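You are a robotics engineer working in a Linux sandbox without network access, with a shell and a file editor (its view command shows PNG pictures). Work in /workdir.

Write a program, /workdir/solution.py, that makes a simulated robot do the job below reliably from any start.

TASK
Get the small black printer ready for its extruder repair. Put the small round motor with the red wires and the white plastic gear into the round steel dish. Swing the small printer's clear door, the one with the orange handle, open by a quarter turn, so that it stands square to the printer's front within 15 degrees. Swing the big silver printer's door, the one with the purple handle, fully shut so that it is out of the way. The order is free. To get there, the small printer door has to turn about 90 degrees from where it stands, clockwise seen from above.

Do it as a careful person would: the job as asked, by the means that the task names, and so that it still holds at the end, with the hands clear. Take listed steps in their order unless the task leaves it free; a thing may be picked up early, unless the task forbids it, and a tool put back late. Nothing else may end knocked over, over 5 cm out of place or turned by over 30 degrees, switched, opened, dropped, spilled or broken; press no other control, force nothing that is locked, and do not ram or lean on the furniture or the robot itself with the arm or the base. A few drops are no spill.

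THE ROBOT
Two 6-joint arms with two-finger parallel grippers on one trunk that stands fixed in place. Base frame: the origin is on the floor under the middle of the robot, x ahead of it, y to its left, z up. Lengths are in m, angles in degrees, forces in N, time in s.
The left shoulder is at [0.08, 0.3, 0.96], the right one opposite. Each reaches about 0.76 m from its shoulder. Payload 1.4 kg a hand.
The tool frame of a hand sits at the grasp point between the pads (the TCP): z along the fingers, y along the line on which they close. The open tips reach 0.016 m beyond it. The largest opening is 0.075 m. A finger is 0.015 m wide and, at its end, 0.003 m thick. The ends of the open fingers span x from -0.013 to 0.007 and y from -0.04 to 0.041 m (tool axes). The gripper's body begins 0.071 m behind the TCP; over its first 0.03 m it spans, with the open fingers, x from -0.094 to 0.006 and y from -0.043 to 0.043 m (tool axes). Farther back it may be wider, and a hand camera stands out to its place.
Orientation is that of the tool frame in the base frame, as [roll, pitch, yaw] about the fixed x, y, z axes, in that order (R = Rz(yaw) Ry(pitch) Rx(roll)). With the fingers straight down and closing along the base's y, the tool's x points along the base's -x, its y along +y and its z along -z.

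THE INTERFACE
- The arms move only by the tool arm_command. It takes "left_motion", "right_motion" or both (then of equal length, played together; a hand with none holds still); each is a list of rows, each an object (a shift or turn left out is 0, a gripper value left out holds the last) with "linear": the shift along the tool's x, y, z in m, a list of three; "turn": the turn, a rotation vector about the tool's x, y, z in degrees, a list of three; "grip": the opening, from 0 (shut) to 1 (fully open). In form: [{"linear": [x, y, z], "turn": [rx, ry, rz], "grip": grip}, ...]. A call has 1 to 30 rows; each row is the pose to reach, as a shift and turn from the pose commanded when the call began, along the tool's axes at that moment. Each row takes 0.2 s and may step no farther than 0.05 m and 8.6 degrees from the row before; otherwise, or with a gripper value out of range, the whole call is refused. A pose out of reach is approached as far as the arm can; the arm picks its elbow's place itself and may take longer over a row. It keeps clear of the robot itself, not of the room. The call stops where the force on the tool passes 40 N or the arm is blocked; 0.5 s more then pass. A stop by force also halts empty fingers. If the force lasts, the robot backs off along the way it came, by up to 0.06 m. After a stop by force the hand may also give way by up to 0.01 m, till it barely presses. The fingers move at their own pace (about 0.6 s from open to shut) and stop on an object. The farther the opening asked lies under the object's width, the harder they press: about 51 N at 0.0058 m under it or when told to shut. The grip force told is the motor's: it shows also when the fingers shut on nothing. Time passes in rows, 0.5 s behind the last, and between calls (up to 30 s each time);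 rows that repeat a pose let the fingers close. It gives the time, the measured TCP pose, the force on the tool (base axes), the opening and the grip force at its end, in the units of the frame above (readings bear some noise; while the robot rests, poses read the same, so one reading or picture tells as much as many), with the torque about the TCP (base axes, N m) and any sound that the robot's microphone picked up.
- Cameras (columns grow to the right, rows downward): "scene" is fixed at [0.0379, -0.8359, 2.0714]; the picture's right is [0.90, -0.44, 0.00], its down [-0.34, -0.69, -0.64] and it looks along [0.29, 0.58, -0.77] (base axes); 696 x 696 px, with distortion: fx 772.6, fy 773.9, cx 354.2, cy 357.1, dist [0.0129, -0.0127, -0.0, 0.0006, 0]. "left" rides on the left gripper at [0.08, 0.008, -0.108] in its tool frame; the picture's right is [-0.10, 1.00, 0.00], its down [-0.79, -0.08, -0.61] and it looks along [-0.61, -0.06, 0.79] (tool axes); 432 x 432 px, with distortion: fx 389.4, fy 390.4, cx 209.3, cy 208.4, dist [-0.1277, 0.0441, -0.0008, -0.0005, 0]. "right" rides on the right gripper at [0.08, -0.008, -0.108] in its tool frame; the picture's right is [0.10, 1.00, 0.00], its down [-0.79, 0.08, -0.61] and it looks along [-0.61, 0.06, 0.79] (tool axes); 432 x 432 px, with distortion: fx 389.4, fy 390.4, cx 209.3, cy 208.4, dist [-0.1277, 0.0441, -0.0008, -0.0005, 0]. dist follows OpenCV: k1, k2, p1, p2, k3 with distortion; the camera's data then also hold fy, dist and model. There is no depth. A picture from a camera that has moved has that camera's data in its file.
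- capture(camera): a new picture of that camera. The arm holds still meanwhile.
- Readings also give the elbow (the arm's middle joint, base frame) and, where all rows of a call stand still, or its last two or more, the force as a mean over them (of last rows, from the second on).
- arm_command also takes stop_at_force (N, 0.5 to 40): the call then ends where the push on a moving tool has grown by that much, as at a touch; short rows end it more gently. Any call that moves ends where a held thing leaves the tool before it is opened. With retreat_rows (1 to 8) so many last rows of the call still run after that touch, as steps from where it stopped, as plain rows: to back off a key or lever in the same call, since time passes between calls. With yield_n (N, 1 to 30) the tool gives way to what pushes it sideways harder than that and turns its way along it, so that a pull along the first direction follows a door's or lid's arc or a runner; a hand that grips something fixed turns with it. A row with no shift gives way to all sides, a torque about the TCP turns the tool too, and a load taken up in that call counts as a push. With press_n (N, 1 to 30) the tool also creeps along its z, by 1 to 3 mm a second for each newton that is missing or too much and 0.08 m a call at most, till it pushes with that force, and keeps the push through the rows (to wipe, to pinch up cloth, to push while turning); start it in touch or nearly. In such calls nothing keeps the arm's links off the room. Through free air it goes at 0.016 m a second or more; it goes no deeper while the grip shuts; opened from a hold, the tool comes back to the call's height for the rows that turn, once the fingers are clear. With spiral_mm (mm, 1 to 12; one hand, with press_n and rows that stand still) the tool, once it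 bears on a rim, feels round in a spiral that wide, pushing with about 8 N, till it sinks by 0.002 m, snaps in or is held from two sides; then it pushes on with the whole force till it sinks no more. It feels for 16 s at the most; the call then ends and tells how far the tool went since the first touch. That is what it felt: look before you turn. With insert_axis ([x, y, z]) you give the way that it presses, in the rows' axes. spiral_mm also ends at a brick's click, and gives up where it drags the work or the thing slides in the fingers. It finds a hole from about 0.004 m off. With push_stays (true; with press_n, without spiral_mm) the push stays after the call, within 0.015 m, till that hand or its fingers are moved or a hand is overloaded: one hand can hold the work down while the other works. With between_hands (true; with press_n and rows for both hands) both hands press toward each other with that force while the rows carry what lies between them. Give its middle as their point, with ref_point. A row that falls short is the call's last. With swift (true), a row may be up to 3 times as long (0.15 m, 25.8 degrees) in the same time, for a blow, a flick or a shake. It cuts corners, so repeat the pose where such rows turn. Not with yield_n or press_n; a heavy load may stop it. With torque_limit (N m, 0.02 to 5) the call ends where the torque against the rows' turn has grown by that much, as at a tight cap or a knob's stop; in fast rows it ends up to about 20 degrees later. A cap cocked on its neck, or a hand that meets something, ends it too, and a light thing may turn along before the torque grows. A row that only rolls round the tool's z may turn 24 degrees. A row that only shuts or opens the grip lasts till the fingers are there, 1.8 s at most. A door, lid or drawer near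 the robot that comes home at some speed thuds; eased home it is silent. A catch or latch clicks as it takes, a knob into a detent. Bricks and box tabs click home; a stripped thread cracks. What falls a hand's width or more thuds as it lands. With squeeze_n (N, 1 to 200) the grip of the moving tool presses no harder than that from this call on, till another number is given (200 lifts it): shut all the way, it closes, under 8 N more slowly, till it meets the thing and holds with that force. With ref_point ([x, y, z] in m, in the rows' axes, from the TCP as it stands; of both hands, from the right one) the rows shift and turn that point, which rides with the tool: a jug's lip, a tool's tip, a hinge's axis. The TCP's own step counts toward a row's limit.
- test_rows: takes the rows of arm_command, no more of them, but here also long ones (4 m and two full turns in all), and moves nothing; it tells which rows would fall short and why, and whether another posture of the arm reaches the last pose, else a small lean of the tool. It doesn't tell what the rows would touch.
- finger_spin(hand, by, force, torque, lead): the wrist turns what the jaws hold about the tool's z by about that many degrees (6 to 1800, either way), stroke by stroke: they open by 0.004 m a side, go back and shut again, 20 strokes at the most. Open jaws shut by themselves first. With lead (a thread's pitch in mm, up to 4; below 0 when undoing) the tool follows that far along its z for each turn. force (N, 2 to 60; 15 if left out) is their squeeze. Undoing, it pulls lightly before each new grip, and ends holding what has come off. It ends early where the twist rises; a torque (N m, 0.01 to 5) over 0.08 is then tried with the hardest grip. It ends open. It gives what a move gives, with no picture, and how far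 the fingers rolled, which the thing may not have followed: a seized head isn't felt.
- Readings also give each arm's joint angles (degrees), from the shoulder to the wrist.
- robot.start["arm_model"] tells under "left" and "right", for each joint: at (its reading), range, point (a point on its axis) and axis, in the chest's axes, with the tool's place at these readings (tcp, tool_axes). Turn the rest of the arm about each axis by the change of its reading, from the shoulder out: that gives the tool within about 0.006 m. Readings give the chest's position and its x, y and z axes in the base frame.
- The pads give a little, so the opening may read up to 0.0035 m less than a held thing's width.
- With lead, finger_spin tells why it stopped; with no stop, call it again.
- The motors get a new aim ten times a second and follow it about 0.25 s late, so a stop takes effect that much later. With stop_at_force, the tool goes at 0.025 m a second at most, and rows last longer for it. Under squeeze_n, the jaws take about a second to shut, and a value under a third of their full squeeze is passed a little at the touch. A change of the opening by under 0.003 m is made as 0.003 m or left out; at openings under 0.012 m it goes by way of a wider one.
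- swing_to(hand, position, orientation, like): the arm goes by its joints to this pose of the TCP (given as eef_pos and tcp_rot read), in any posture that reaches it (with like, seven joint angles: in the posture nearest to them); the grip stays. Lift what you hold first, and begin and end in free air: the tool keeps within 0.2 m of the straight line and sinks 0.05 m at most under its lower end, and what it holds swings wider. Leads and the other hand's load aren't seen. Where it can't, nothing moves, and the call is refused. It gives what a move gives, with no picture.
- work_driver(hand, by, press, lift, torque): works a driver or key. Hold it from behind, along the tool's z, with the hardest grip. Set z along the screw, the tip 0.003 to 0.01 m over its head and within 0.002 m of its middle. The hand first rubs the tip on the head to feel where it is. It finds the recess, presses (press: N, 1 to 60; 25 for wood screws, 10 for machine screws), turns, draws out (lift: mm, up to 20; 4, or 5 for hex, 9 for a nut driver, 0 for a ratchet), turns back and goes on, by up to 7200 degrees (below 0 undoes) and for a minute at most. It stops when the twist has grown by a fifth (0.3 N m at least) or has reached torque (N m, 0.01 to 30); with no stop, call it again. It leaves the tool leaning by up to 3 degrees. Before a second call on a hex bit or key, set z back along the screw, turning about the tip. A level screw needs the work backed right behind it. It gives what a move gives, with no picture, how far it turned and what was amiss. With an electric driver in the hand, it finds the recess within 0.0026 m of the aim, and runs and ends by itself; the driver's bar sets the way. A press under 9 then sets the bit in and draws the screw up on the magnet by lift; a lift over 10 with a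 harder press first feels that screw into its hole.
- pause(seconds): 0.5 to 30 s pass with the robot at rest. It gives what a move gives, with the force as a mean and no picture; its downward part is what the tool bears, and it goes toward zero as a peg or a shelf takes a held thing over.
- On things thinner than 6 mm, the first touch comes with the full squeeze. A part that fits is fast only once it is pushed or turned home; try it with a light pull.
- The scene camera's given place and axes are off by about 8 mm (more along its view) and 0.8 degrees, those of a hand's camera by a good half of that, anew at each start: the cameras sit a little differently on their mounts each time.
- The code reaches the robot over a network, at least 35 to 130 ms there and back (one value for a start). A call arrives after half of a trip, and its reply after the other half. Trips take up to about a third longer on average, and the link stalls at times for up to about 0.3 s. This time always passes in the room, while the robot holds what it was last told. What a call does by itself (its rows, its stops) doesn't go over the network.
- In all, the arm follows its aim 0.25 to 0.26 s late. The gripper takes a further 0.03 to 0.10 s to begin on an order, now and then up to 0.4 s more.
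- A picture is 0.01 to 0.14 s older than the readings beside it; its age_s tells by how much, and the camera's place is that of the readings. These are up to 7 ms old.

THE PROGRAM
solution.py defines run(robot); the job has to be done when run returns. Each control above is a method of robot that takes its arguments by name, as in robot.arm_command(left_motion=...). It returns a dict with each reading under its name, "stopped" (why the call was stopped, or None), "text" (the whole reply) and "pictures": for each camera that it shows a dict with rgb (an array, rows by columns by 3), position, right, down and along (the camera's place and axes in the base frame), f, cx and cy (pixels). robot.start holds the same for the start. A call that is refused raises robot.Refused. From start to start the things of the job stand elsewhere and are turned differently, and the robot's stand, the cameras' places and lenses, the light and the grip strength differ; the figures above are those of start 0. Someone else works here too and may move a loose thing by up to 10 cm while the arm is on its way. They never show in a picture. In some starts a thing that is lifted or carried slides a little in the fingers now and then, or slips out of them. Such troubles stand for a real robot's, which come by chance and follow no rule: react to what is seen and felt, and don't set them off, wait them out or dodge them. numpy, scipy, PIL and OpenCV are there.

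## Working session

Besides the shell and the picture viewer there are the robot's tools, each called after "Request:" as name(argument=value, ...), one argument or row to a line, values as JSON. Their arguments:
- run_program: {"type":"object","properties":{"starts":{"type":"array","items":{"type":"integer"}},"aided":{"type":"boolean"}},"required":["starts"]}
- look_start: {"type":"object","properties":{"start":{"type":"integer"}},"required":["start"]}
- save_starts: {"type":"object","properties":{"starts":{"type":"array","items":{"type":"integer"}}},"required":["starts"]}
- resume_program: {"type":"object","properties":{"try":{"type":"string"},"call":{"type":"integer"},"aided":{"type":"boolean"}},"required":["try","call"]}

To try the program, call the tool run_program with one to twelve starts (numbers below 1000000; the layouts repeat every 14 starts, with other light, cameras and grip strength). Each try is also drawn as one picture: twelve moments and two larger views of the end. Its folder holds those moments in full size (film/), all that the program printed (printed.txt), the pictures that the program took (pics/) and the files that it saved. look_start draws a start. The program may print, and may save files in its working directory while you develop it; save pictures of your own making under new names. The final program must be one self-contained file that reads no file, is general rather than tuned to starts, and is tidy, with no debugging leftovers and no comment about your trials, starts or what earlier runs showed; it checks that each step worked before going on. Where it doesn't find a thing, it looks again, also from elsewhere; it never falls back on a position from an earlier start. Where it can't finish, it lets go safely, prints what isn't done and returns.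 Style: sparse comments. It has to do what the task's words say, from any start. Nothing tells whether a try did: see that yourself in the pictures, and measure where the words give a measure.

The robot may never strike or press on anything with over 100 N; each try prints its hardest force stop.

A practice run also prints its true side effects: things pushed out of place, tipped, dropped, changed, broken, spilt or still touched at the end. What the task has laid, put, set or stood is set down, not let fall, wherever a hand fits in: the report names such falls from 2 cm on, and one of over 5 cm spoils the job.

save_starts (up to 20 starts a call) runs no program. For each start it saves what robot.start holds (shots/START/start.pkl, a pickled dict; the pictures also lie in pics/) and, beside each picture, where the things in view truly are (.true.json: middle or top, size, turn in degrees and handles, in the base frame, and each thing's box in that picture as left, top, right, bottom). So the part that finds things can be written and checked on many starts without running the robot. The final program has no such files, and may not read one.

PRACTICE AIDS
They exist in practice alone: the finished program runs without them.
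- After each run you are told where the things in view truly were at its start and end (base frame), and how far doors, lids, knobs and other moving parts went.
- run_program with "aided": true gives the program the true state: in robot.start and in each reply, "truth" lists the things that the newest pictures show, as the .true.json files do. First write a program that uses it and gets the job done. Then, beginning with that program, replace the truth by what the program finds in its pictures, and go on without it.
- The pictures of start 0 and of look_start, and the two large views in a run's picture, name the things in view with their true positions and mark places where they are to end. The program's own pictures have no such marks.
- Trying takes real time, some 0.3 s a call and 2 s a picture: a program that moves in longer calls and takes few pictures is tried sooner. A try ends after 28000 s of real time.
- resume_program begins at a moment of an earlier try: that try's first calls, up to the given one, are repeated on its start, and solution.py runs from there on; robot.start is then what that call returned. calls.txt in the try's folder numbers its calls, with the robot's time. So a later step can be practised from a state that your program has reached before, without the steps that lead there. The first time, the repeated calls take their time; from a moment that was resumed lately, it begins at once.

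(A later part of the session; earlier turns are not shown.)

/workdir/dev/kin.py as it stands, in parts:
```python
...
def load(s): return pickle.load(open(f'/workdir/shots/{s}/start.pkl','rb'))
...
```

View /workdir/tmp/a.png

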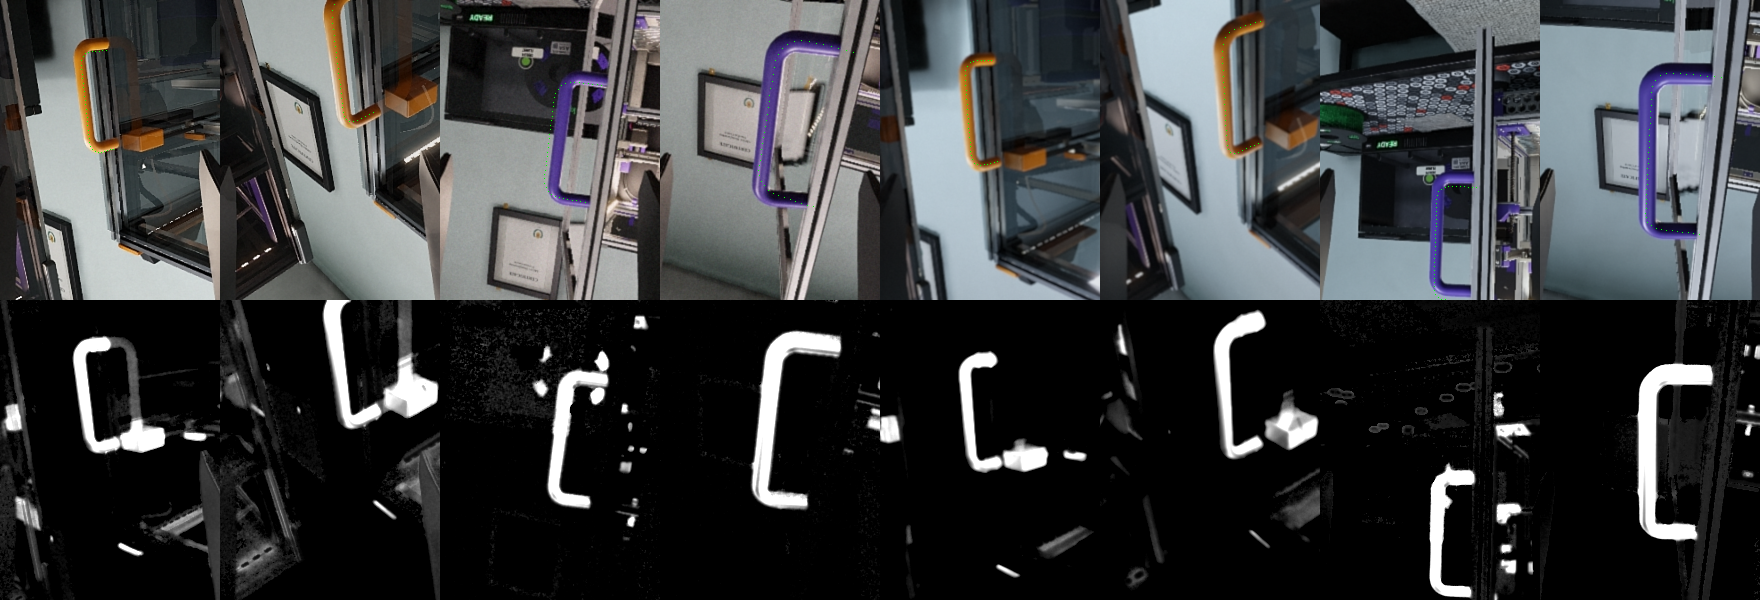

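```bash
cd /workdir && ls dev runs tmp && cat dev/p1_core.py
```

```text
dev:
ba.py
base.py
cam.py
fing.py
kin.py
mont.py
off.py
p1_core.py
t1.py
t2.py
t3.py
t4.py

runs:
002_start0
003_start0
003_start11
004_start0
005_start11
005_start12
005_start7
005_start9

tmp:
V0.pkl
V11.pkl
VL.pkl
VR.pkl
a.png
c1.py
f1.py
g1.py
h1.py
l.png
m0.png
m1.png
m2.png
m3.png
o1.py
o2.py
reach.py
summ.py
tips.py
import cv2
import numpy as np
from scipy.ndimage import gaussian_filter, map_coordinates
from scipy.optimize import least_squares, minimize
from scipy.spatial.transform import Rotation

UP = np.array([0.0, 0.0, 1.0])
JOINTS = [0, 1, 3, 4, 5, 6]
FULL_GAP = 0.075
TIP = 0.017
# Edges of one shut finger in the tool frame: its inner face, then its outer side.
FINGER_FACE = np.array([[11.5, 0, -62], [4.7, 0, 15.5], [-7.3, 0, 18.2], [-39.5, 0, -27.2]]) / 1000
FINGER_BACK = np.array([[7.7, 0.8, 11.8], [7.7, 6.3, -15.5], [7.7, 15.7, -37.6]]) / 1000


def unit(v):
    return v / np.linalg.norm(v, axis=-1, keepdims=True)


def spin(degrees):
    return Rotation.from_euler("z", degrees, degrees=True).as_matrix()


def turn(vector):
    return Rotation.from_rotvec(vector, degrees=True).as_matrix()


def heading(v):
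    return np.degrees(np.arctan2(v[1], v[0]))


def wrap(degrees):
    return (degrees + 180) % 360 - 180


def aim(yaw, down):
    """Tool axes with the fingers at that heading, dipped by `down`, closing level."""
    return Rotation.from_euler("ZY", [yaw, down + 90], degrees=True).as_matrix()


def resample(corners, step):
    along = np.r_[0, np.cumsum(np.linalg.norm(np.diff(corners, axis=0), axis=1))]
    at = np.linspace(0, along[-1], int(np.ceil(along[-1] / step)) + 1)
    return np.stack([np.interp(at, along, c) for c in np.transpose(corners)], axis=1)


def sample(image, uv, outside=0.0):
    return map_coordinates(image, [uv[..., 1], uv[..., 0]], order=1, cval=outside)


def climb(score, start, steps, rounds=200):
    """Local maximum of score; steps give the scale of each parameter."""
    start, steps = np.array(start, float), np.array(steps, float)
    simplex = np.vstack([np.zeros(len(start)), np.eye(len(start))])
    found = minimize(lambda x: -score(start + x * steps), simplex[0], method="Nelder-Mead",
                     options={"initial_simplex": simplex, "xatol": 0.03, "fatol": 1e-4, "maxfev": rounds})
    return start + found.x * steps, -found.fun


class Reading:
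    def __init__(self, reply, hand):
        self.p = np.array(reply[hand + "_eef_pos"], float)
        self.R = Rotation.from_euler("xyz", reply[hand + "_tcp_rot"], degrees=True).as_matrix()
        self.q = np.array(reply[hand + "_joint angles"], float)[JOINTS]
        self.gap = reply[hand + "_finger_gap"]
        self.force = np.array(reply[hand + "_contact_force"], float)


class Body:
    """Geometry of one arm, with the joint and camera errors that its pictures reveal."""

    def __init__(self, start, hand):
        model = start["arm_model"][hand]
        axes, origin = np.array(start["chest axes"]).T, np.array(start["chest position"])
        self.rest = np.array(model["at"])[JOINTS]
        self.points = np.array(model["point"])[JOINTS] @ axes.T + origin
        self.axes = unit(np.array(model["axis"])[JOINTS] @ axes.T)
        self.offsets = np.zeros(6)
        self.mount = np.zeros(3)

    def chain(self, q):
        R, t = np.eye(3), np.zeros(3)
        for point, step in zip(self.points, turn(self.axes * (q - self.rest)[:, None])):
            R, t = R @ step, t + R @ (point - step @ point)
        return R, t

    def error(self, q, offsets=None):
        """Rigid motion from the pose that is read to the real one."""
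        R0, t0 = self.chain(q)
        R1, t1 = self.chain(q + (self.offsets if offsets is None else offsets))
        return R1 @ R0.T, t1 - R1 @ R0.T @ t0

    def real(self, reading, offsets=None):
        R, t = self.error(reading.q, offsets)
        return R @ reading.p + t, R @ reading.R

    def calibrate(self, views):
        self.fit_mount([v for v in views if v.reading.gap > FULL_GAP - 0.002])
        self.fit_offsets(views)
        for view in views:
            view.place()

    def fit_mount(self, views):
        """The fingers' outline is the only edge that stays put in all pictures."""
        edges = 0
        for view in views:
            grey = np.log(gaussian_filter(view.rgb.mean(axis=2), 0.7) + 10)
            edges = edges + np.sqrt(np.hypot(*np.gradient(grey)))
        half = np.vstack([resample(FINGER_FACE[1:], 0.0025), resample(FINGER_BACK, 0.002)])
        half[:, 1] += FULL_GAP / 2
        outline, view = np.vstack([half, half * [1, -1, 1]]), views[0]

        def score(image, shift):
            return sample(image, view.pixel((outline - view.eye - shift) @ view.tilt)).mean(axis=-1)

        grid = np.mgrid[-15:16:1.5, -15:16:1.5, -18:19:1.5].reshape(3, -1).T / 1000
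        ridges = gaussian_filter(edges, 2) - gaussian_filter(edges, 8)
        rough = grid[np.argmax(score(ridges, grid[:, None]))]
        edges = gaussian_filter(edges, 1)
        self.mount = climb(lambda shift: score(edges, shift), rough, [0.001] * 3)[0]

    def fit_offsets(self, views):
        """Joint offsets that make the sight lines to matched features meet."""
        pairs = [(i, j, *match(views[i], views[j])) for i in range(len(views)) for j in range(i)]
        pairs = [p for p in pairs if len(p[2]) >= 10]
        if not pairs:
            return
        first, second = (np.concatenate([np.full(len(p[2]), p[k]) for p in pairs]) for k in (0, 1))
        rays_a, rays_b = (np.vstack([p[k] for p in pairs]) for k in (2, 3))
        share = np.concatenate([np.full(len(p[2]), min(1, np.sqrt(40 / len(p[2])))) for p in pairs])
        spread = np.r_[0.4, 0.5, 0.7, 3, 3, 3, np.full(3 * len(views), 0.15)]

        def misses(x):
            poses = [self.real(v.reading, x[:6]) for v in views]
            eyes = np.array([p + R @ (v.eye + self.mount) for v, (p, R) in zip(views, poses)])
            axes = turn(x[6:].reshape(-1, 3)) @ np.array([R @ v.tilt for v, (_, R) in zip(views, poses)])
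            a = np.einsum("nij,nj->ni", axes[first], rays_a)
            b = np.einsum("nij,nj->ni", axes[second], rays_b)
            base = eyes[second] - eyes[first]
            across_a, across_b = np.cross(base, a), np.cross(base, b)
            return views[0].f * (across_a * b).sum(1) / np.sqrt((across_a ** 2 + across_b ** 2).sum(1))

        x = np.zeros(len(spread))
        for scale in (8, 4, 2, 1, 0.7, 0.7):
            weight = share / np.sqrt(1 + (misses(x) / scale) ** 2) / max(1, scale)
            x = least_squares(lambda x: np.r_[weight * misses(x), x / spread], x, max_nfev=3).x
        self.offsets = x[:6]


def match(a, b):
    """Sight lines, in each camera's axes, of the features that two views share."""
    (rays_a, marks_a), (rays_b, marks_b) = a.features(), b.features()
    none = np.zeros((0, 3)), np.zeros((0, 3))
    if min(len(rays_a), len(rays_b)) < 10 or np.linalg.norm(a.c - b.c) < 0.03:
        return none
    found = [(m.queryIdx, m.trainIdx) for m, n in cv2.BFMatcher().knnMatch(marks_a, marks_b, k=2)
             if m.distance < 0.75 * n.distance]
    if len(found) < 10:
        return none
    rays_a, rays_b = rays_a[[i for i, _ in found]], rays_b[[j for _, j in found]]
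    normal = unit(np.cross(b.c - a.c, rays_a @ a.R.T))
    keep = np.abs((normal * (rays_b @ b.R.T)).sum(1)) < 0.06
    rays_a, rays_b = rays_a[keep], rays_b[keep]
    if len(rays_a) < 10:
        return none
    inliers = cv2.findEssentialMat(rays_a[:, :2] / rays_a[:, 2:], rays_b[:, :2] / rays_b[:, 2:],
                                   np.eye(3), cv2.RANSAC, 0.999, 1 / a.f)[1]
    return none if inliers is None else (rays_a[inliers.ravel() > 0], rays_b[inliers.ravel() > 0])


class View:
    """A picture of a hand camera, placed in the base frame."""

    def __init__(self, picture, reading, body):
        self.rgb = np.asarray(picture["rgb"])[..., :3].astype(np.float32)
        self.reading, self.body, self.cache = reading, body, {}
        self.f = picture["f"]
        self.scale = np.array([self.f, picture.get("fy", self.f)])
        self.centre = np.array([picture["cx"], picture["cy"]])
        self.dist = np.array(picture.get("dist", np.zeros(5)), float)
        axes = np.array([picture["right"], picture["down"], picture["along"]]).T
        self.tilt = Rotation.from_matrix(reading.R.T @ axes).as_matrix()
        self.eye = reading.R.T @ (np.array(picture["position"]) - reading.p)
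        self.place()

    def place(self):
        p, R = self.body.real(self.reading)
        self.c, self.R = p + R @ (self.eye + self.body.mount), R @ self.tilt
        self.clear = self.free_of_hand()

    def pixel(self, points):
        k1, k2, p1, p2, k3 = self.dist
        xy = np.clip(points[..., :2] / np.maximum(points[..., 2:], 1e-3), -1.2, 1.2)
        x, y = xy[..., 0], xy[..., 1]
        r = x * x + y * y
        bend = np.stack([2 * p1 * x * y + p2 * (r + 2 * x * x), p1 * (r + 2 * y * y) + 2 * p2 * x * y], -1)
        return (xy * (1 + r * (k1 + r * (k2 + r * k3)))[..., None] + bend) * self.scale + self.centre

    def project(self, points):
        return self.pixel((points - self.c) @ self.R)

    def sight(self, uv):
        K = np.array([[self.scale[0], 0, self.centre[0]], [0, self.scale[1], self.centre[1]], [0, 0, 1]])
        xy = cv2.undistortPoints(np.array(uv, float).reshape(-1, 1, 2), K, self.dist).reshape(-1, 2)
        return unit(np.c_[xy, np.ones(len(xy))])

    def free_of_hand(self):
        hand = np.zeros(self.rgb.shape[:2], np.uint8)
        finger = np.vstack([FINGER_FACE, FINGER_BACK, [[0.01, 0.032, -0.066], [-0.07, 0.03, -0.066]]])
        finger[:, 1] += self.reading.gap / 2
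        palm = np.array([[x, y, -0.062] for x in (0.004, -0.09) for y in (-0.055, 0.055)])
        for part in (finger, finger * [1, -1, 1], palm):
            uv = self.pixel((part - self.eye - self.body.mount) @ self.tilt)
            cv2.fillConvexPoly(hand, cv2.convexHull(np.round(uv).astype(np.int32)), 1)
        return 1 - cv2.dilate(hand, np.ones((5, 5))).astype(np.float32)

    def features(self):
        if "features" not in self.cache:
            grey = (255 * (self.rgb.mean(axis=2) / 255) ** 0.6).astype(np.uint8)
            room = cv2.erode(self.clear, np.ones((11, 11))).astype(np.uint8)
            grey, room = (cv2.resize(a, None, fx=2, fy=2) for a in (grey, room))
            points, marks = cv2.SIFT_create(1500, contrastThreshold=0.015).detectAndCompute(grey, room)
            uv = np.array([p.pt for p in points]).reshape(-1, 2) / 2 - 0.375
            self.cache["features"] = (self.sight(uv) if len(uv) else uv), marks
        return self.cache["features"]
```

```bash
cd /workdir && cat dev/off.py dev/base.py dev/t3.py dev/t4.py && cat tmp/o1.py tmp/o2.py tmp/h1.py
```

```text
import glob,pickle,sys,os,time
for f in sorted(glob.glob('/workdir/dev/p[0-9]_*.py')): exec(compile(open(f).read(),f,'exec'))
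np.set_printoptions(precision=1,suppress=True,linewidth=190)
from PIL import Image
def loadviews(d,hand):
    st=pickle.load(open('/workdir/shots/0/start.pkl','rb'))
    B=Body(st,hand); V=[]
    for f in sorted(glob.glob(d+'/cap_[0-9]*.pkl')):
        c=pickle.load(open(f,'rb'))
        if hand in c['pictures']:
            v=View(c['pictures'][hand],Reading(c['read'],hand),B); v.truth={t['name']:t for t in c.get('truth',[])}; v.name=f; V.append(v)
    return B,V
def truth(d):
    import json
    s=int(d.split('start')[1].split('_')[0])%14
    return {t['name']:t for t in json.load(open(f'/workdir/shots/{s}/pics/000_scene.true.json'))['things']}
import numpy as np, pickle, cv2
from scipy.spatial.transform import Rotation as Rot
np.set_printoptions(precision=4,suppress=True,linewidth=170)
def aim(yaw,down,roll=0):
    base=np.array([[0,0,1],[0,1,0],[-1,0,0]],float)
    return Rot.from_euler('ZY',[yaw,down],degrees=True).as_matrix()@base@Rot.from_euler('z',roll,degrees=True).as_matrix()
class Arm:
    def __init__(s,robot,hand):
        s.robot,s.hand=robot,hand; s.take(robot.start); s.shots=[]
    def take(s,r):
        s.r=r
        if s.hand+'_eef_pos' in r:
            s.p=np.array(r[s.hand+'_eef_pos']); s.R=Rot.from_euler('xyz',r[s.hand+'_tcp_rot'],degrees=True).as_matrix()
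            s.gap=r[s.hand+'_finger_gap']; s.F=np.array(r[s.hand+'_contact_force']); s.q=np.array(r[s.hand+'_joint angles'])
        return r
    def rows(s,poses,grip=None,step=0.04,turn=7.5):
        out=[]; p0,R0=s.p,s.R
        for p,R in poses:
            p=np.array(p,float); R=R0 if R is None else R
            w=Rot.from_matrix(R0.T@R).as_rotvec()
            n=max(1,int(np.ceil(max(np.linalg.norm(p-p0)/step,np.degrees(np.linalg.norm(w))/turn))))
            for k in range(1,n+1):
                Rk=R0@Rot.from_rotvec(w*k/n).as_matrix()
                row={'linear':(s.R.T@(p0+(p-p0)*k/n-s.p)).tolist(),'turn':Rot.from_matrix(s.R.T@Rk).as_rotvec(degrees=True).tolist()}
                if grip is not None: row['grip']=grip
                out.append(row)
            p0,R0=p,R
        return out
    def path(s,poses,grip=None,step=0.04,turn=7.5,**kw):
        rows=s.rows(poses,grip,step,turn)
        r=s.take(s.robot.arm_command(**{s.hand+'_motion':rows},**kw))
        p,R=poses[-1]
        log(s.hand,'t',r['t'],'n',len(rows),'to',np.array(p),'err',(s.p-p)*1000,'rot',None if R is None else Rot.from_matrix(s.R@R.T).as_rotvec(degrees=True).round(1),'F',s.F,'gap',s.gap,'q',s.q,r['stopped'])
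        return r
    def go(s,p,R=None,**kw): return s.path([(p,R)],**kw)
    def snap(s,tag,cam=None):
        r=s.robot.capture(camera=cam or s.hand)
        pickle.dump(r,open(f'cap_{tag}.pkl','wb'))
        return r
def log(*a):
    with open('log.txt','a') as f: print(*a,file=f)
def Rz(a): return Rot.from_euler('z',a,degrees=True).as_matrix()
def run(robot):
    T={t['name']:t for t in robot.start['truth']}
    L=Arm(robot,'left'); R=Arm(robot,'right')
    k=[0]
    def see(A,p,Q,**kw):
        r=A.go(p,Q,**kw); c=robot.capture(camera=A.hand); c['read']=r
        pickle.dump(c,open(f'cap_{k[0]:02d}.pkl','wb')); k[0]+=1
    def note(r,name):
        log('    ',[l for l in r['text'].split('\n') if not l.startswith(('left','right','chest','t:'))],[t['now'] for t in r.get('truth',[]) if t['name']==name])
    h=np.array(T['small printer door']['handles'][0]); pv=np.array(T['small printer door']['pivot']); pv[2]=h[2]
    L.go([0.38,0.3,0.98],aim(0,70))
    see(L,[0.42,0.26,1.02],aim(5,40))
    see(L,[0.45,0.33,1.03],aim(-5,35))
    see(L,[0.50,0.20,1.0],aim(15,30))
    see(L,h+[-0.2,0.03,-0.01],aim(0,20))
    Q=aim(-6,-5)
    see(L,h-0.12*Q[:,2]+[0,0,-0.03],Q,grip=0.55)
    see(L,h-0.05*Q[:,2],Q)
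    see(L,h,Q,step=0.015)
    see(L,L.p,Q,grip=0)
    for a0 in range(0,90,15):
        r=L.path([(pv+Rz(-a)@(h-pv),aim(-6-a*0.5,-5+a/18)) for a in np.linspace(a0+3,a0+15,5)]); note(r,'small printer door')
    see(L,L.p,L.R,grip=0.55)
    see(L,L.p-0.08*L.R[:,2],L.R)
    see(L,[0.33,0.33,1.02],aim(-15,35),grip=1)
    h=np.array(T['big printer door']['handles'][0]); pv=np.array(T['big printer door']['pivot']); pv[2]=h[2]
    R.go([0.32,-0.3,0.95],aim(0,70))
    see(R,[0.30,-0.36,1.0],aim(5,50))
    see(R,[0.28,-0.48,1.02],aim(10,45))
    see(R,[0.26,-0.60,1.03],aim(12,40))
    Q=aim(28,0)
    see(R,h-0.2*Q[:,2],aim(25,25))
    see(R,h-0.1*Q[:,2]+[0,0,-0.03],Q,grip=0.6)
    see(R,h,Q,step=0.015)
    see(R,R.p,Q,grip=0)
    for a0,a1 in [(0,15),(15,30),(30,45),(45,60),(60,66),(66,68),(68,70),(70,72)]:
        r=R.path([(pv+Rz(-a)@(h-pv),aim(28-a*0.4,0)) for a in np.linspace(a0,a1,6)[1:]]); note(r,'big printer door')
    see(R,R.p,R.R,grip=0.6)
    see(R,R.p-0.08*R.R[:,2],R.R)
    see(R,[0.33,-0.25,1.02],aim(15,45),grip=1)
def run(robot):
    L=Arm(robot,'left'); R=Arm(robot,'right')
    T={t['name']:t for t in robot.start['truth']}
    k=[0]
    def see(A,p,Q,**kw):
        r=A.go(p,Q,**kw); c=robot.capture(camera=A.hand); c['read']=r
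        pickle.dump(c,open(f'cap_{k[0]:02d}.pkl','wb')); k[0]+=1
    h=np.array(T['small printer door']['handles'][0]); m=np.array(T['small round motor']['centre'])
    see(L,[0.36,0.30,0.98],aim(0,90))
    see(L,[0.27,0.40,0.98],aim(0,90))
    see(L,[0.26,0.25,0.98],aim(-10,90))
    see(L,[0.30,0.13,0.98],aim(-30,90))
    see(L,[0.40,0.10,0.98],aim(-30,90))
    see(L,[0.42,0.20,0.92],aim(-15,90))
    see(L,m+[0,0,0.07],aim(-15,90))
    see(L,m+[0,0,0.07],aim(45,90))
    see(L,m+[0,0,0.07],aim(-75,90))
    see(L,[0.38,0.28,0.98],aim(0,70))
    see(L,[0.42,0.26,1.02],aim(5,45))
    see(L,[0.45,0.35,1.05],aim(-8,40))
    see(L,[0.48,0.18,0.98],aim(15,30))
    see(L,h+[-0.2,0.03,-0.01],aim(0,20))
    Q=aim(-6,-5)
    see(L,h-0.12*Q[:,2]+[0,0,-0.03],Q)
    see(L,h-0.06*Q[:,2],Q)
    see(L,[0.45,0.3,1.1],aim(10,-10))
    L.go([0.36,0.30,0.98],aim(0,70))
    h=np.array(T['big printer door']['handles'][0])
    R.go([0.32,-0.3,0.95],aim(0,70))
    see(R,[0.30,-0.33,0.98],aim(10,50))
    see(R,[0.28,-0.42,1.08],aim(10,50))
    see(R,[0.28,-0.52,1.00],aim(15,42))
    see(R,[0.26,-0.62,1.04],aim(18,40))
    Q=aim(28,0)
    see(R,h-0.2*Q[:,2],aim(25,25))
    see(R,h-0.1*Q[:,2]+[0,0,-0.03],Q)
    see(R,h-0.06*Q[:,2],Q)
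exec(open('/workdir/dev/off.py').read())
def ortho(v,c,z,half,res,yaw=0):
    g=np.arange(-half,half,res); X,Y=np.meshgrid(g,-g)
    P=np.stack([X,Y,0*X],-1)@spin(yaw).T+[c[0],c[1],z]
    uv=v.project(P).astype(np.float32)
    return cv2.remap(v.rgb,uv[...,0],uv[...,1],cv2.INTER_CUBIC)
ims=[]
for d,ks in (('runs/003_start0',(8,13)),('runs/005_start7',(6,))):
    B,V=loadviews(d,'left'); B.calibrate(V[:16]); T=truth(d); m=T['small round motor']
    for z in (0.752,0.766):
        row=[]
        for k in ks:
            a=ortho(V[k],m['centre'],z,0.055,0.0002,m['yaw']); a=(255*(np.clip(a,0,255)/255)**0.7).astype(np.uint8).copy()
            for i in range(25,550,50):
                for j in range(25,550,50): cv2.circle(a,(i,j),2 if (i,j)==(275,275) else 1,(0,255,0),-1)
            ims.append((z,a))
Image.fromarray(np.vstack([np.hstack([a for z,a in ims if z==zz]) for zz in (0.752,0.766)])).save('tmp/a.png')
exec(open('/workdir/dev/off.py').read())
def ortho(v,c,z,half,res,yaw=0):
    g=np.arange(-half,half,res); X,Y=np.meshgrid(g,-g)
    P=np.stack([X,Y,0*X],-1)@spin(yaw).T+[c[0],c[1],z]
    uv=v.project(P).astype(np.float32)
    return cv2.remap(v.rgb,uv[...,0],uv[...,1],cv2.INTER_CUBIC)
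a=np.radians(np.arange(0,360,3)); C=np.stack([np.cos(a),np.sin(a),0*a],1)
ims=[]
for d,n in (('runs/003_start0',16),('runs/005_start11',9),('runs/005_start7',9),('runs/005_start12',9),('runs/005_start9',9)):
    B,V=loadviews(d,'left'); B.calibrate(V[:n]); V=V[:7]; T=truth(d); c=np.array(T['steel parts dish']['centre'])
    for v in V: v.g=np.log(gaussian_filter(v.rgb.mean(2),0.6)+15)
    def sc(x,dr=0.001):
        s=0
        for v in V:
            i,o=(v.project(x[:3]+C*(x[3]+k)) for k in (-dr,dr))
            s+=(np.tanh((sample(v.g,i)-sample(v.g,o))*2)*sample(v.clear,i)*sample(v.clear,o)).mean()
        return s
    best=max((climb(lambda x:sc(x,0.003),[c[0]+dx,c[1]+dy,0.781,0.055],[0.003]*4) for dx in (-.01,0,.01) for dy in (-.01,0,.01)),key=lambda r:r[1])
    x,s=climb(sc,best[0],[0.001]*4,500); print(d,(x[:3]-[c[0],c[1],0.781])*1000,x[3]*1000,s)
    v=max(V,key=lambda v:sample(v.clear,v.project(x[:3]+C*x[3])).mean()-0.1*np.linalg.norm(v.c-x[:3]))
    for z in (0,-0.03):
        im=ortho(v,x,x[2]+z,0.07,0.0004).clip(0,255).astype(np.uint8).copy()
        for r in (0.04,0.05):
            for p in C[::3]: cv2.circle(im,(int(175+p[0]*r/0.0004),int(175-p[1]*r/0.0004)),0,(255,0,0),-1)
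        ims.append(im[:350,:350])
Image.fromarray(np.vstack([np.hstack(ims[0::2]),np.hstack(ims[1::2])])).save('tmp/a.png')
exec(open('/workdir/dev/off.py').read())
def orange(v):
    r,g,b=np.moveaxis(gaussian_filter(v.rgb,(0.5,0.5,0)),2,0); return np.clip(np.minimum(r-b,3*(r-g))/(r+25)/0.5,0,1)
def purple(v):
    r,g,b=np.moveaxis(gaussian_filter(v.rgb,(0.5,0.5,0)),2,0); return np.clip(np.minimum(b-g,6*(r-g)+0.3*b)/(b+25)/0.35,0,1)
def loop(H,leg,r):
    a=np.radians(np.linspace(0,90,5)); top=np.vstack([np.c_[-r+r*np.cos(a),0*a,H/2-r+r*np.sin(a)],[[-leg,0,H/2]]])
    return resample(np.vstack([(top*[1,1,-1])[::-1],top]),0.002)
def sc(v,P,rho):
    t=np.gradient(P,axis=0); n=unit(np.cross(t,P-v.c)); s=0
    for sg in (-1,1):
        i,o=v.project(P+sg*n*(rho-0.0012)),v.project(P+sg*n*(rho+0.0012))
        s+=((sample(v.E,i)-sample(v.E,o))*sample(v.clear,i)*sample(v.clear,o)).mean()/2
    return s
ims=[]
for s in (11,7,12,9):
  for hand,name,ev,ks,yaw,x0 in (('left','small printer door',orange,(12,13,14,15),-135,(0.095,0.03,0.01,0.005)),('right','big printer door',purple,(3,4,5,6),-65,(0.11,0.04,0.012,0.006))):
    d=f'runs/005_start{s}'; B,V=loadviews(d,hand); B.calibrate(V[:16]); h=np.array(truth(d)[name]['handles'][0]); V=[V[k] for k in ks]
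    for v in V:
        v.E=ev(v); v.dp=B.real(v.reading)[0]-v.reading.p; v.c=v.c-v.dp
    def f(x):
        P=loop(x[0],x0[1]*0.8,x[1])@spin(x[3]).T
        return np.mean([sc(v,P+h+x[4+3*k:7+3*k],x[2]) for k,v in enumerate(V)])
    offs=[]
    for v in V:
        P=loop(x0[0],x0[1]*0.8,x0[2])@spin(yaw).T
        offs+=list(max((climb(lambda o:sc(v,P+h+o,x0[3]),[0,a,b],[0.003]*3) for a in (-.008,0,.008) for b in (-.008,0,.008)),key=lambda r:r[1])[0])
    def g(x):
        P=loop(x[0],x0[1]*0.8,x[1])@spin(x[3]).T
        return np.mean([sc(v,P+h+x[4:7],x[2]) for k,v in enumerate(V[1:])])
    x=[x0[0],x0[2],x0[3],yaw]+offs[6:9]
    for _ in range(3): x,val=climb(g,x,[0.004,0.002,0.001,5,.002,.002,.002],600)
    print(s,hand,'H,r,rho',x[:3]*1000,'yaw',round(x[3],1),'off',x[4:]*1000,'dp',V[2].dp*1000,round(val,2),'single',np.array(offs)*1000)
    if s in (11,9):
      for v in V[1:3]:
        a=v.rgb.astype(np.uint8).copy()
        for u in v.project(loop(x[0],x0[1],x[1])@spin(x[3]).T+h+x[4:])[::2]: cv2.circle(a,tuple(np.round(u).astype(int)),0,(0,255,0),-1)
        ims.append(np.vstack([a[:300,100:320],np.dstack([v.E*255]*3).astype(np.uint8)[:300,100:320]]))
Image.fromarray(np.hstack(ims)).save('tmp/a.png')
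```

View /workdir/start0/pics/000_scene.png

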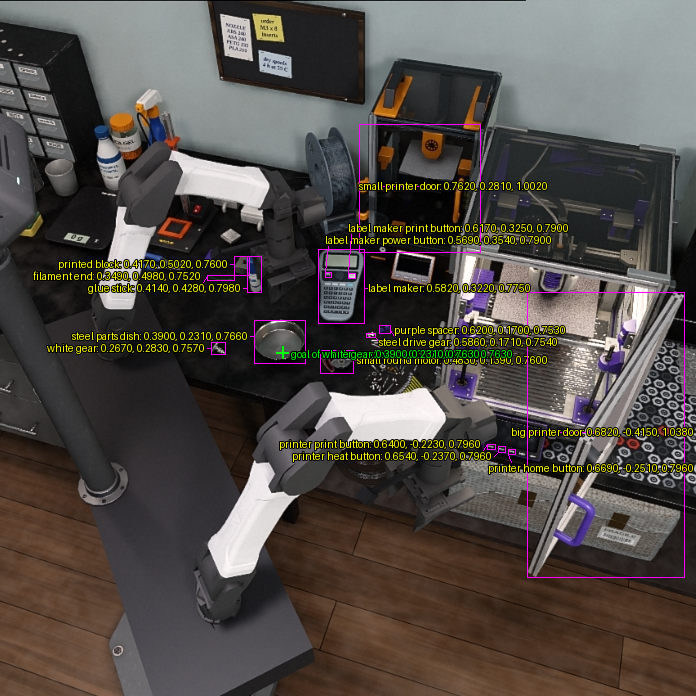

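```bash
cd /workdir && cat tmp/summ.py | head -30; python3 - <<'E'
import json,numpy as np
for s in range(14):
    T={t['name']:t for t in json.load(open(f'shots/{s}/pics/000_scene.true.json'))['things']}
    if s==0:
        for k,t in T.items(): print(k,{a:b for a,b in t.items() if a not in('name','box')})
    f=lambda n,k='centre':np.round(T[n][k],3).tolist() if n in T else None
    print(s,'M',f('small round motor'),T.get('small round motor',{}).get('yaw'),'G',f('white gear'),T.get('white gear',{}).get('yaw'),'D',f('steel parts dish'),'glue',f('glue stick'),'sp',f('small printer door','pivot'),'bp',f('big printer door','pivot'),f('big printer door','handles'))
E
```

```text
import json,pickle,sys,glob,os
import numpy as np
for s in sorted(int(x) for x in os.listdir('shots')):
    t={x['name']:x for x in json.load(open(f'shots/{s}/pics/000_scene.true.json'))['things']}
    d=pickle.load(open(f'shots/{s}/start.pkl','rb'))
    sc=d['pictures']['scene']
    print(s,'cam',sc['position'],sc['along'],sc['f'],sc['rgb'].shape, d['chest position'])
    for n in ['small round motor','steel parts dish','white gear']:
        if n in t: print('   ',n,t[n]['centre'],t[n]['size'],t[n]['yaw'],t[n]['tilt'],t[n]['foot_top_z'])
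        else: print('   ',n,'NOT SEEN')
    for n in ['small printer door','big printer door']:
        if n in t: print('   ',n,t[n]['centre'],t[n]['handles'],t[n]['pivot'],t[n]['now'])
        else: print('   ',n,'NOT SEEN')
small round motor {'centre': [0.483, 0.139, 0.76], 'size': [0.072, 0.071, 0.022], 'yaw': -37.0, 'tilt': 0, 'foot_top_z': [0.749, 0.771]}
steel parts dish {'centre': [0.39, 0.231, 0.766], 'size': [0.112, 0.11, 0.032], 'yaw': 140.0, 'tilt': 0, 'foot_top_z': [0.75, 0.781]}
white gear {'centre': [0.267, 0.283, 0.757], 'size': [0.027, 0.024, 0.024], 'yaw': -53.0, 'tilt': 22, 'foot_top_z': [0.741, 0.774]}
small printer door {'centre': [0.762, 0.281, 1.002], 'handles': [[0.803, 0.201, 1.013]], 'moves': 'turns', 'axis': [0.0, 0.0, -1.0], 'pivot': [0.67, 0.369, 0.988], 'now': 0.0, 'shut_open': [0.0, 115.0]}
big printer door {'centre': [0.682, -0.415, 1.038], 'handles': [[0.566, -0.52, 1.043]], 'moves': 'turns', 'axis': [0.0, 0.0, 1.0], 'pivot': [0.828, -0.329, 1.038], 'now': 70.0, 'shut_open': [0.0, 160.0]}
glue stick {'centre': [0.414, 0.428, 0.798], 'size': [0.025, 0.024, 0.097], 'yaw': -45.0, 'tilt': 0, 'foot_top_z': [0.75, 0.847]}
label maker power button {'centre': [0.569, 0.354, 0.79], 'handles': [[0.569, 0.354, 0.791]], 'moves': 'slides', 'axis': [0.07, 0.12, -0.99], 'now': -0.0, 'shut_open': [0.0, 0.002]}
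label maker {'centre': [0.582, 0.322, 0.775], 'size': [0.108, 0.202, 0.049], 'yaw': -31.0, 'tilt': 0, 'foot_top_z': [0.75, 0.799]}
printed block {'centre': [0.417, 0.502, 0.76], 'size': [0.038, 0.038, 0.02], 'yaw': -45.0, 'tilt': 0, 'foot_top_z': [0.75, 0.77]}
label maker print button {'centre': [0.617, 0.325, 0.79], 'handles': [[0.617, 0.324, 0.791]], 'moves': 'slides', 'axis': [0.07, 0.12, -0.99], 'now': -0.0, 'shut_open': [0.0, 0.002]}
filament end {'centre': [0.349, 0.498, 0.752], 'size': [0.066, 0.012, 0.005], 'yaw': -37.0, 'tilt': 0, 'foot_top_z': [0.749, 0.755]}
steel drive gear {'centre': [0.586, 0.171, 0.754], 'size': [0.021, 0.008, 0.008], 'yaw': -15.0, 'tilt': 0, 'foot_top_z': [0.75, 0.758]}
printer print button {'centre': [0.64, -0.223, 0.796], 'handles': [[0.639, -0.224, 0.796]], 'moves': 'slides', 'axis': [0.45, 0.48, -0.75], 'now': -0.0, 'shut_open': [0.0, 0.002]}
printer heat button {'centre': [0.654, -0.237, 0.796], 'handles': [[0.654, -0.237, 0.796]], 'moves': 'slides', 'axis': [0.45, 0.48, -0.75], 'now': -0.0, 'shut_open': [0.0, 0.002]}
purple spacer {'centre': [0.62, 0.17, 0.753], 'size': [0.024, 0.01, 0.007], 'yaw': -3.0, 'tilt': 0, 'foot_top_z': [0.75, 0.757]}
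printer home button {'centre': [0.669, -0.251, 0.796], 'handles': [[0.668, -0.251, 0.796]], 'moves': 'slides', 'axis': [0.45, 0.48, -0.75], 'now': -0.0, 'shut_open': [0.0, 0.002]}
0 M [0.483, 0.139, 0.76] -37.0 G [0.267, 0.283, 0.757] -53.0 D [0.39, 0.231, 0.766] glue [0.414, 0.428, 0.798] sp [0.67, 0.369, 0.988] bp [0.828, -0.329, 1.038] [[0.566, -0.52, 1.043]]
1 M [0.455, 0.083, 0.76] 102.0 G [0.258, 0.393, 0.757] 98.0 D [0.396, 0.233, 0.766] glue [0.414, 0.428, 0.798] sp [0.67, 0.369, 0.988] bp [0.828, -0.329, 1.038] [[0.566, -0.52, 1.043]]
2 M [0.425, 0.129, 0.76] -143.0 G [0.253, 0.49, 0.757] 116.0 D [0.32, 0.186, 0.766] glue [0.378, 0.463, 0.798] sp [0.634, 0.404, 0.988] bp [0.793, -0.293, 1.038] [[0.53, -0.484, 1.043]]
3 M [0.412, 0.025, 0.76] -149.0 G [0.328, 0.332, 0.757] 127.0 D [0.291, 0.151, 0.766] glue [0.414, 0.357, 0.798] sp [0.67, 0.298, 0.988] bp [0.828, -0.399, 1.038] [[0.566, -0.59, 1.043]]
4 M [0.442, 0.106, 0.76] 3.0 G [0.232, 0.322, 0.757] -158.0 D [0.354, 0.197, 0.766] glue [0.414, 0.428, 0.798] sp [0.67, 0.369, 0.988] bp [0.828, -0.329, 1.038] [[0.566, -0.52, 1.043]]
5 M [0.464, 0.023, 0.76] 85.0 G [0.297, 0.4, 0.757] 134.0 D [0.308, 0.176, 0.766] glue [0.414, 0.357, 0.798] sp [0.67, 0.298, 0.988] bp [0.828, -0.399, 1.038] [[0.566, -0.59, 1.043]]
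6 M [0.433, 0.189, 0.76] 118.0 G [0.378, 0.431, 0.757] 13.0 D [0.317, 0.26, 0.766] glue [0.414, 0.499, 0.798] sp [0.67, 0.44, 0.988] bp [0.828, -0.258, 1.038] [[0.566, -0.449, 1.043]]
7 M [0.465, 0.047, 0.76] -146.0 G [0.401, 0.263, 0.757] -33.0 D [0.375, 0.127, 0.766] glue [0.414, 0.357, 0.798] sp [0.67, 0.298, 0.988] bp [0.828, -0.399, 1.038] [[0.566, -0.59, 1.043]]
8 M [0.421, 0.071, 0.76] 91.0 G [0.223, 0.344, 0.757] 115.0 D [0.322, 0.238, 0.766] glue [0.414, 0.428, 0.798] sp [0.67, 0.369, 0.988] bp [0.828, -0.329, 1.038] [[0.566, -0.52, 1.043]]
9 M [0.38, 0.113, 0.76] 141.0 G [0.283, 0.353, 0.757] 169.0 D [0.354, 0.24, 0.766] glue [0.343, 0.428, 0.798] sp [0.599, 0.369, 0.988] bp [0.757, -0.329, 1.038] [[0.495, -0.52, 1.043]]
10 M [0.467, 0.16, 0.76] 145.0 G [0.362, 0.364, 0.757] 127.0 D [0.346, 0.214, 0.766] glue [0.414, 0.428, 0.798] sp [0.67, 0.369, 0.988] bp [0.828, -0.329, 1.038] [[0.566, -0.52, 1.043]]
11 M [0.485, 0.118, 0.76] -93.0 G [0.328, 0.303, 0.757] 92.0 D [0.424, 0.24, 0.766] glue [0.414, 0.428, 0.798] sp [0.67, 0.369, 0.988] bp [0.828, -0.329, 1.038] [[0.566, -0.52, 1.043]]
12 M [0.444, 0.148, 0.76] -32.0 G [0.279, 0.416, 0.757] 61.0 D [0.424, 0.311, 0.766] glue [0.414, 0.499, 0.798] sp [0.67, 0.44, 0.988] bp [0.828, -0.258, 1.038] [[0.566, -0.449, 1.043]]
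13 M [0.386, 0.046, 0.76] -158.0 G [0.294, 0.245, 0.757] -98.0 D [0.424, 0.17, 0.766] glue [0.414, 0.357, 0.798] sp [0.67, 0.298, 0.988] bp [0.828, -0.399, 1.038] [[0.566, -0.59, 1.043]]
```

```bash
cd /workdir && cat dev/mont.py; ls runs/005_start7 runs/005_start7/pics | head -80; python3 dev/mont.py tmp/a.png 4 432 $(ls runs/005_start7/pics/*left.png | sed -n 2,9p)
```

```text
import sys
from PIL import Image, ImageDraw
def mont(files,out,cols=4,size=432,rot=False):
    rows=(len(files)+cols-1)//cols
    im=Image.new('RGB',(cols*size,rows*size))
    for i,f in enumerate(files):
        a=Image.open(f).convert('RGB').resize((size,size),Image.LANCZOS)
        if rot: a=a.rotate(180)
        ImageDraw.Draw(a).text((3,3),'/'.join(f.split('/')[-3::2]),fill=(255,255,0))
        im.paste(a,((i%cols)*size,(i//cols)*size))
    im.save(out)
if __name__=='__main__':
    mont(sys.argv[4:],sys.argv[1],int(sys.argv[2]),abs(int(sys.argv[3])),int(sys.argv[3])<0)
runs/005_start7:
calls.txt
cap_00.pkl
cap_01.pkl
cap_02.pkl
cap_03.pkl
cap_04.pkl
cap_05.pkl
cap_06.pkl
cap_07.pkl
cap_08.pkl
cap_09.pkl
cap_10.pkl
cap_11.pkl
cap_12.pkl
cap_13.pkl
cap_14.pkl
cap_15.pkl
cap_16.pkl
cap_17.pkl
cap_18.pkl
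cap_19.pkl
cap_20.pkl
cap_21.pkl
cap_22.pkl
cap_23.pkl
film
film.png
log.txt
pics
printed.txt
solution.py

runs/005_start7/pics:
000_left.json
000_left.png
000_right.json
000_right.png
000_scene.json
000_scene.png
002_left.json
002_left.png
004_left.json
004_left.png
006_left.json
006_left.png
009_left.json
009_left.png
011_left.json
011_left.png
013_left.json
013_left.png
015_left.json
015_left.png
018_left.json
018_left.png
020_left.json
020_left.png
023_left.json
023_left.png
025_left.json
025_left.png
027_left.json
027_left.png
029_left.json
029_left.png
032_left.json
032_left.png
034_left.json
034_left.png
036_left.json
036_left.png
039_left.json
039_left.png
044_right.json
044_right.png
046_right.json
046_right.png
048_right.json
048_right.png
```

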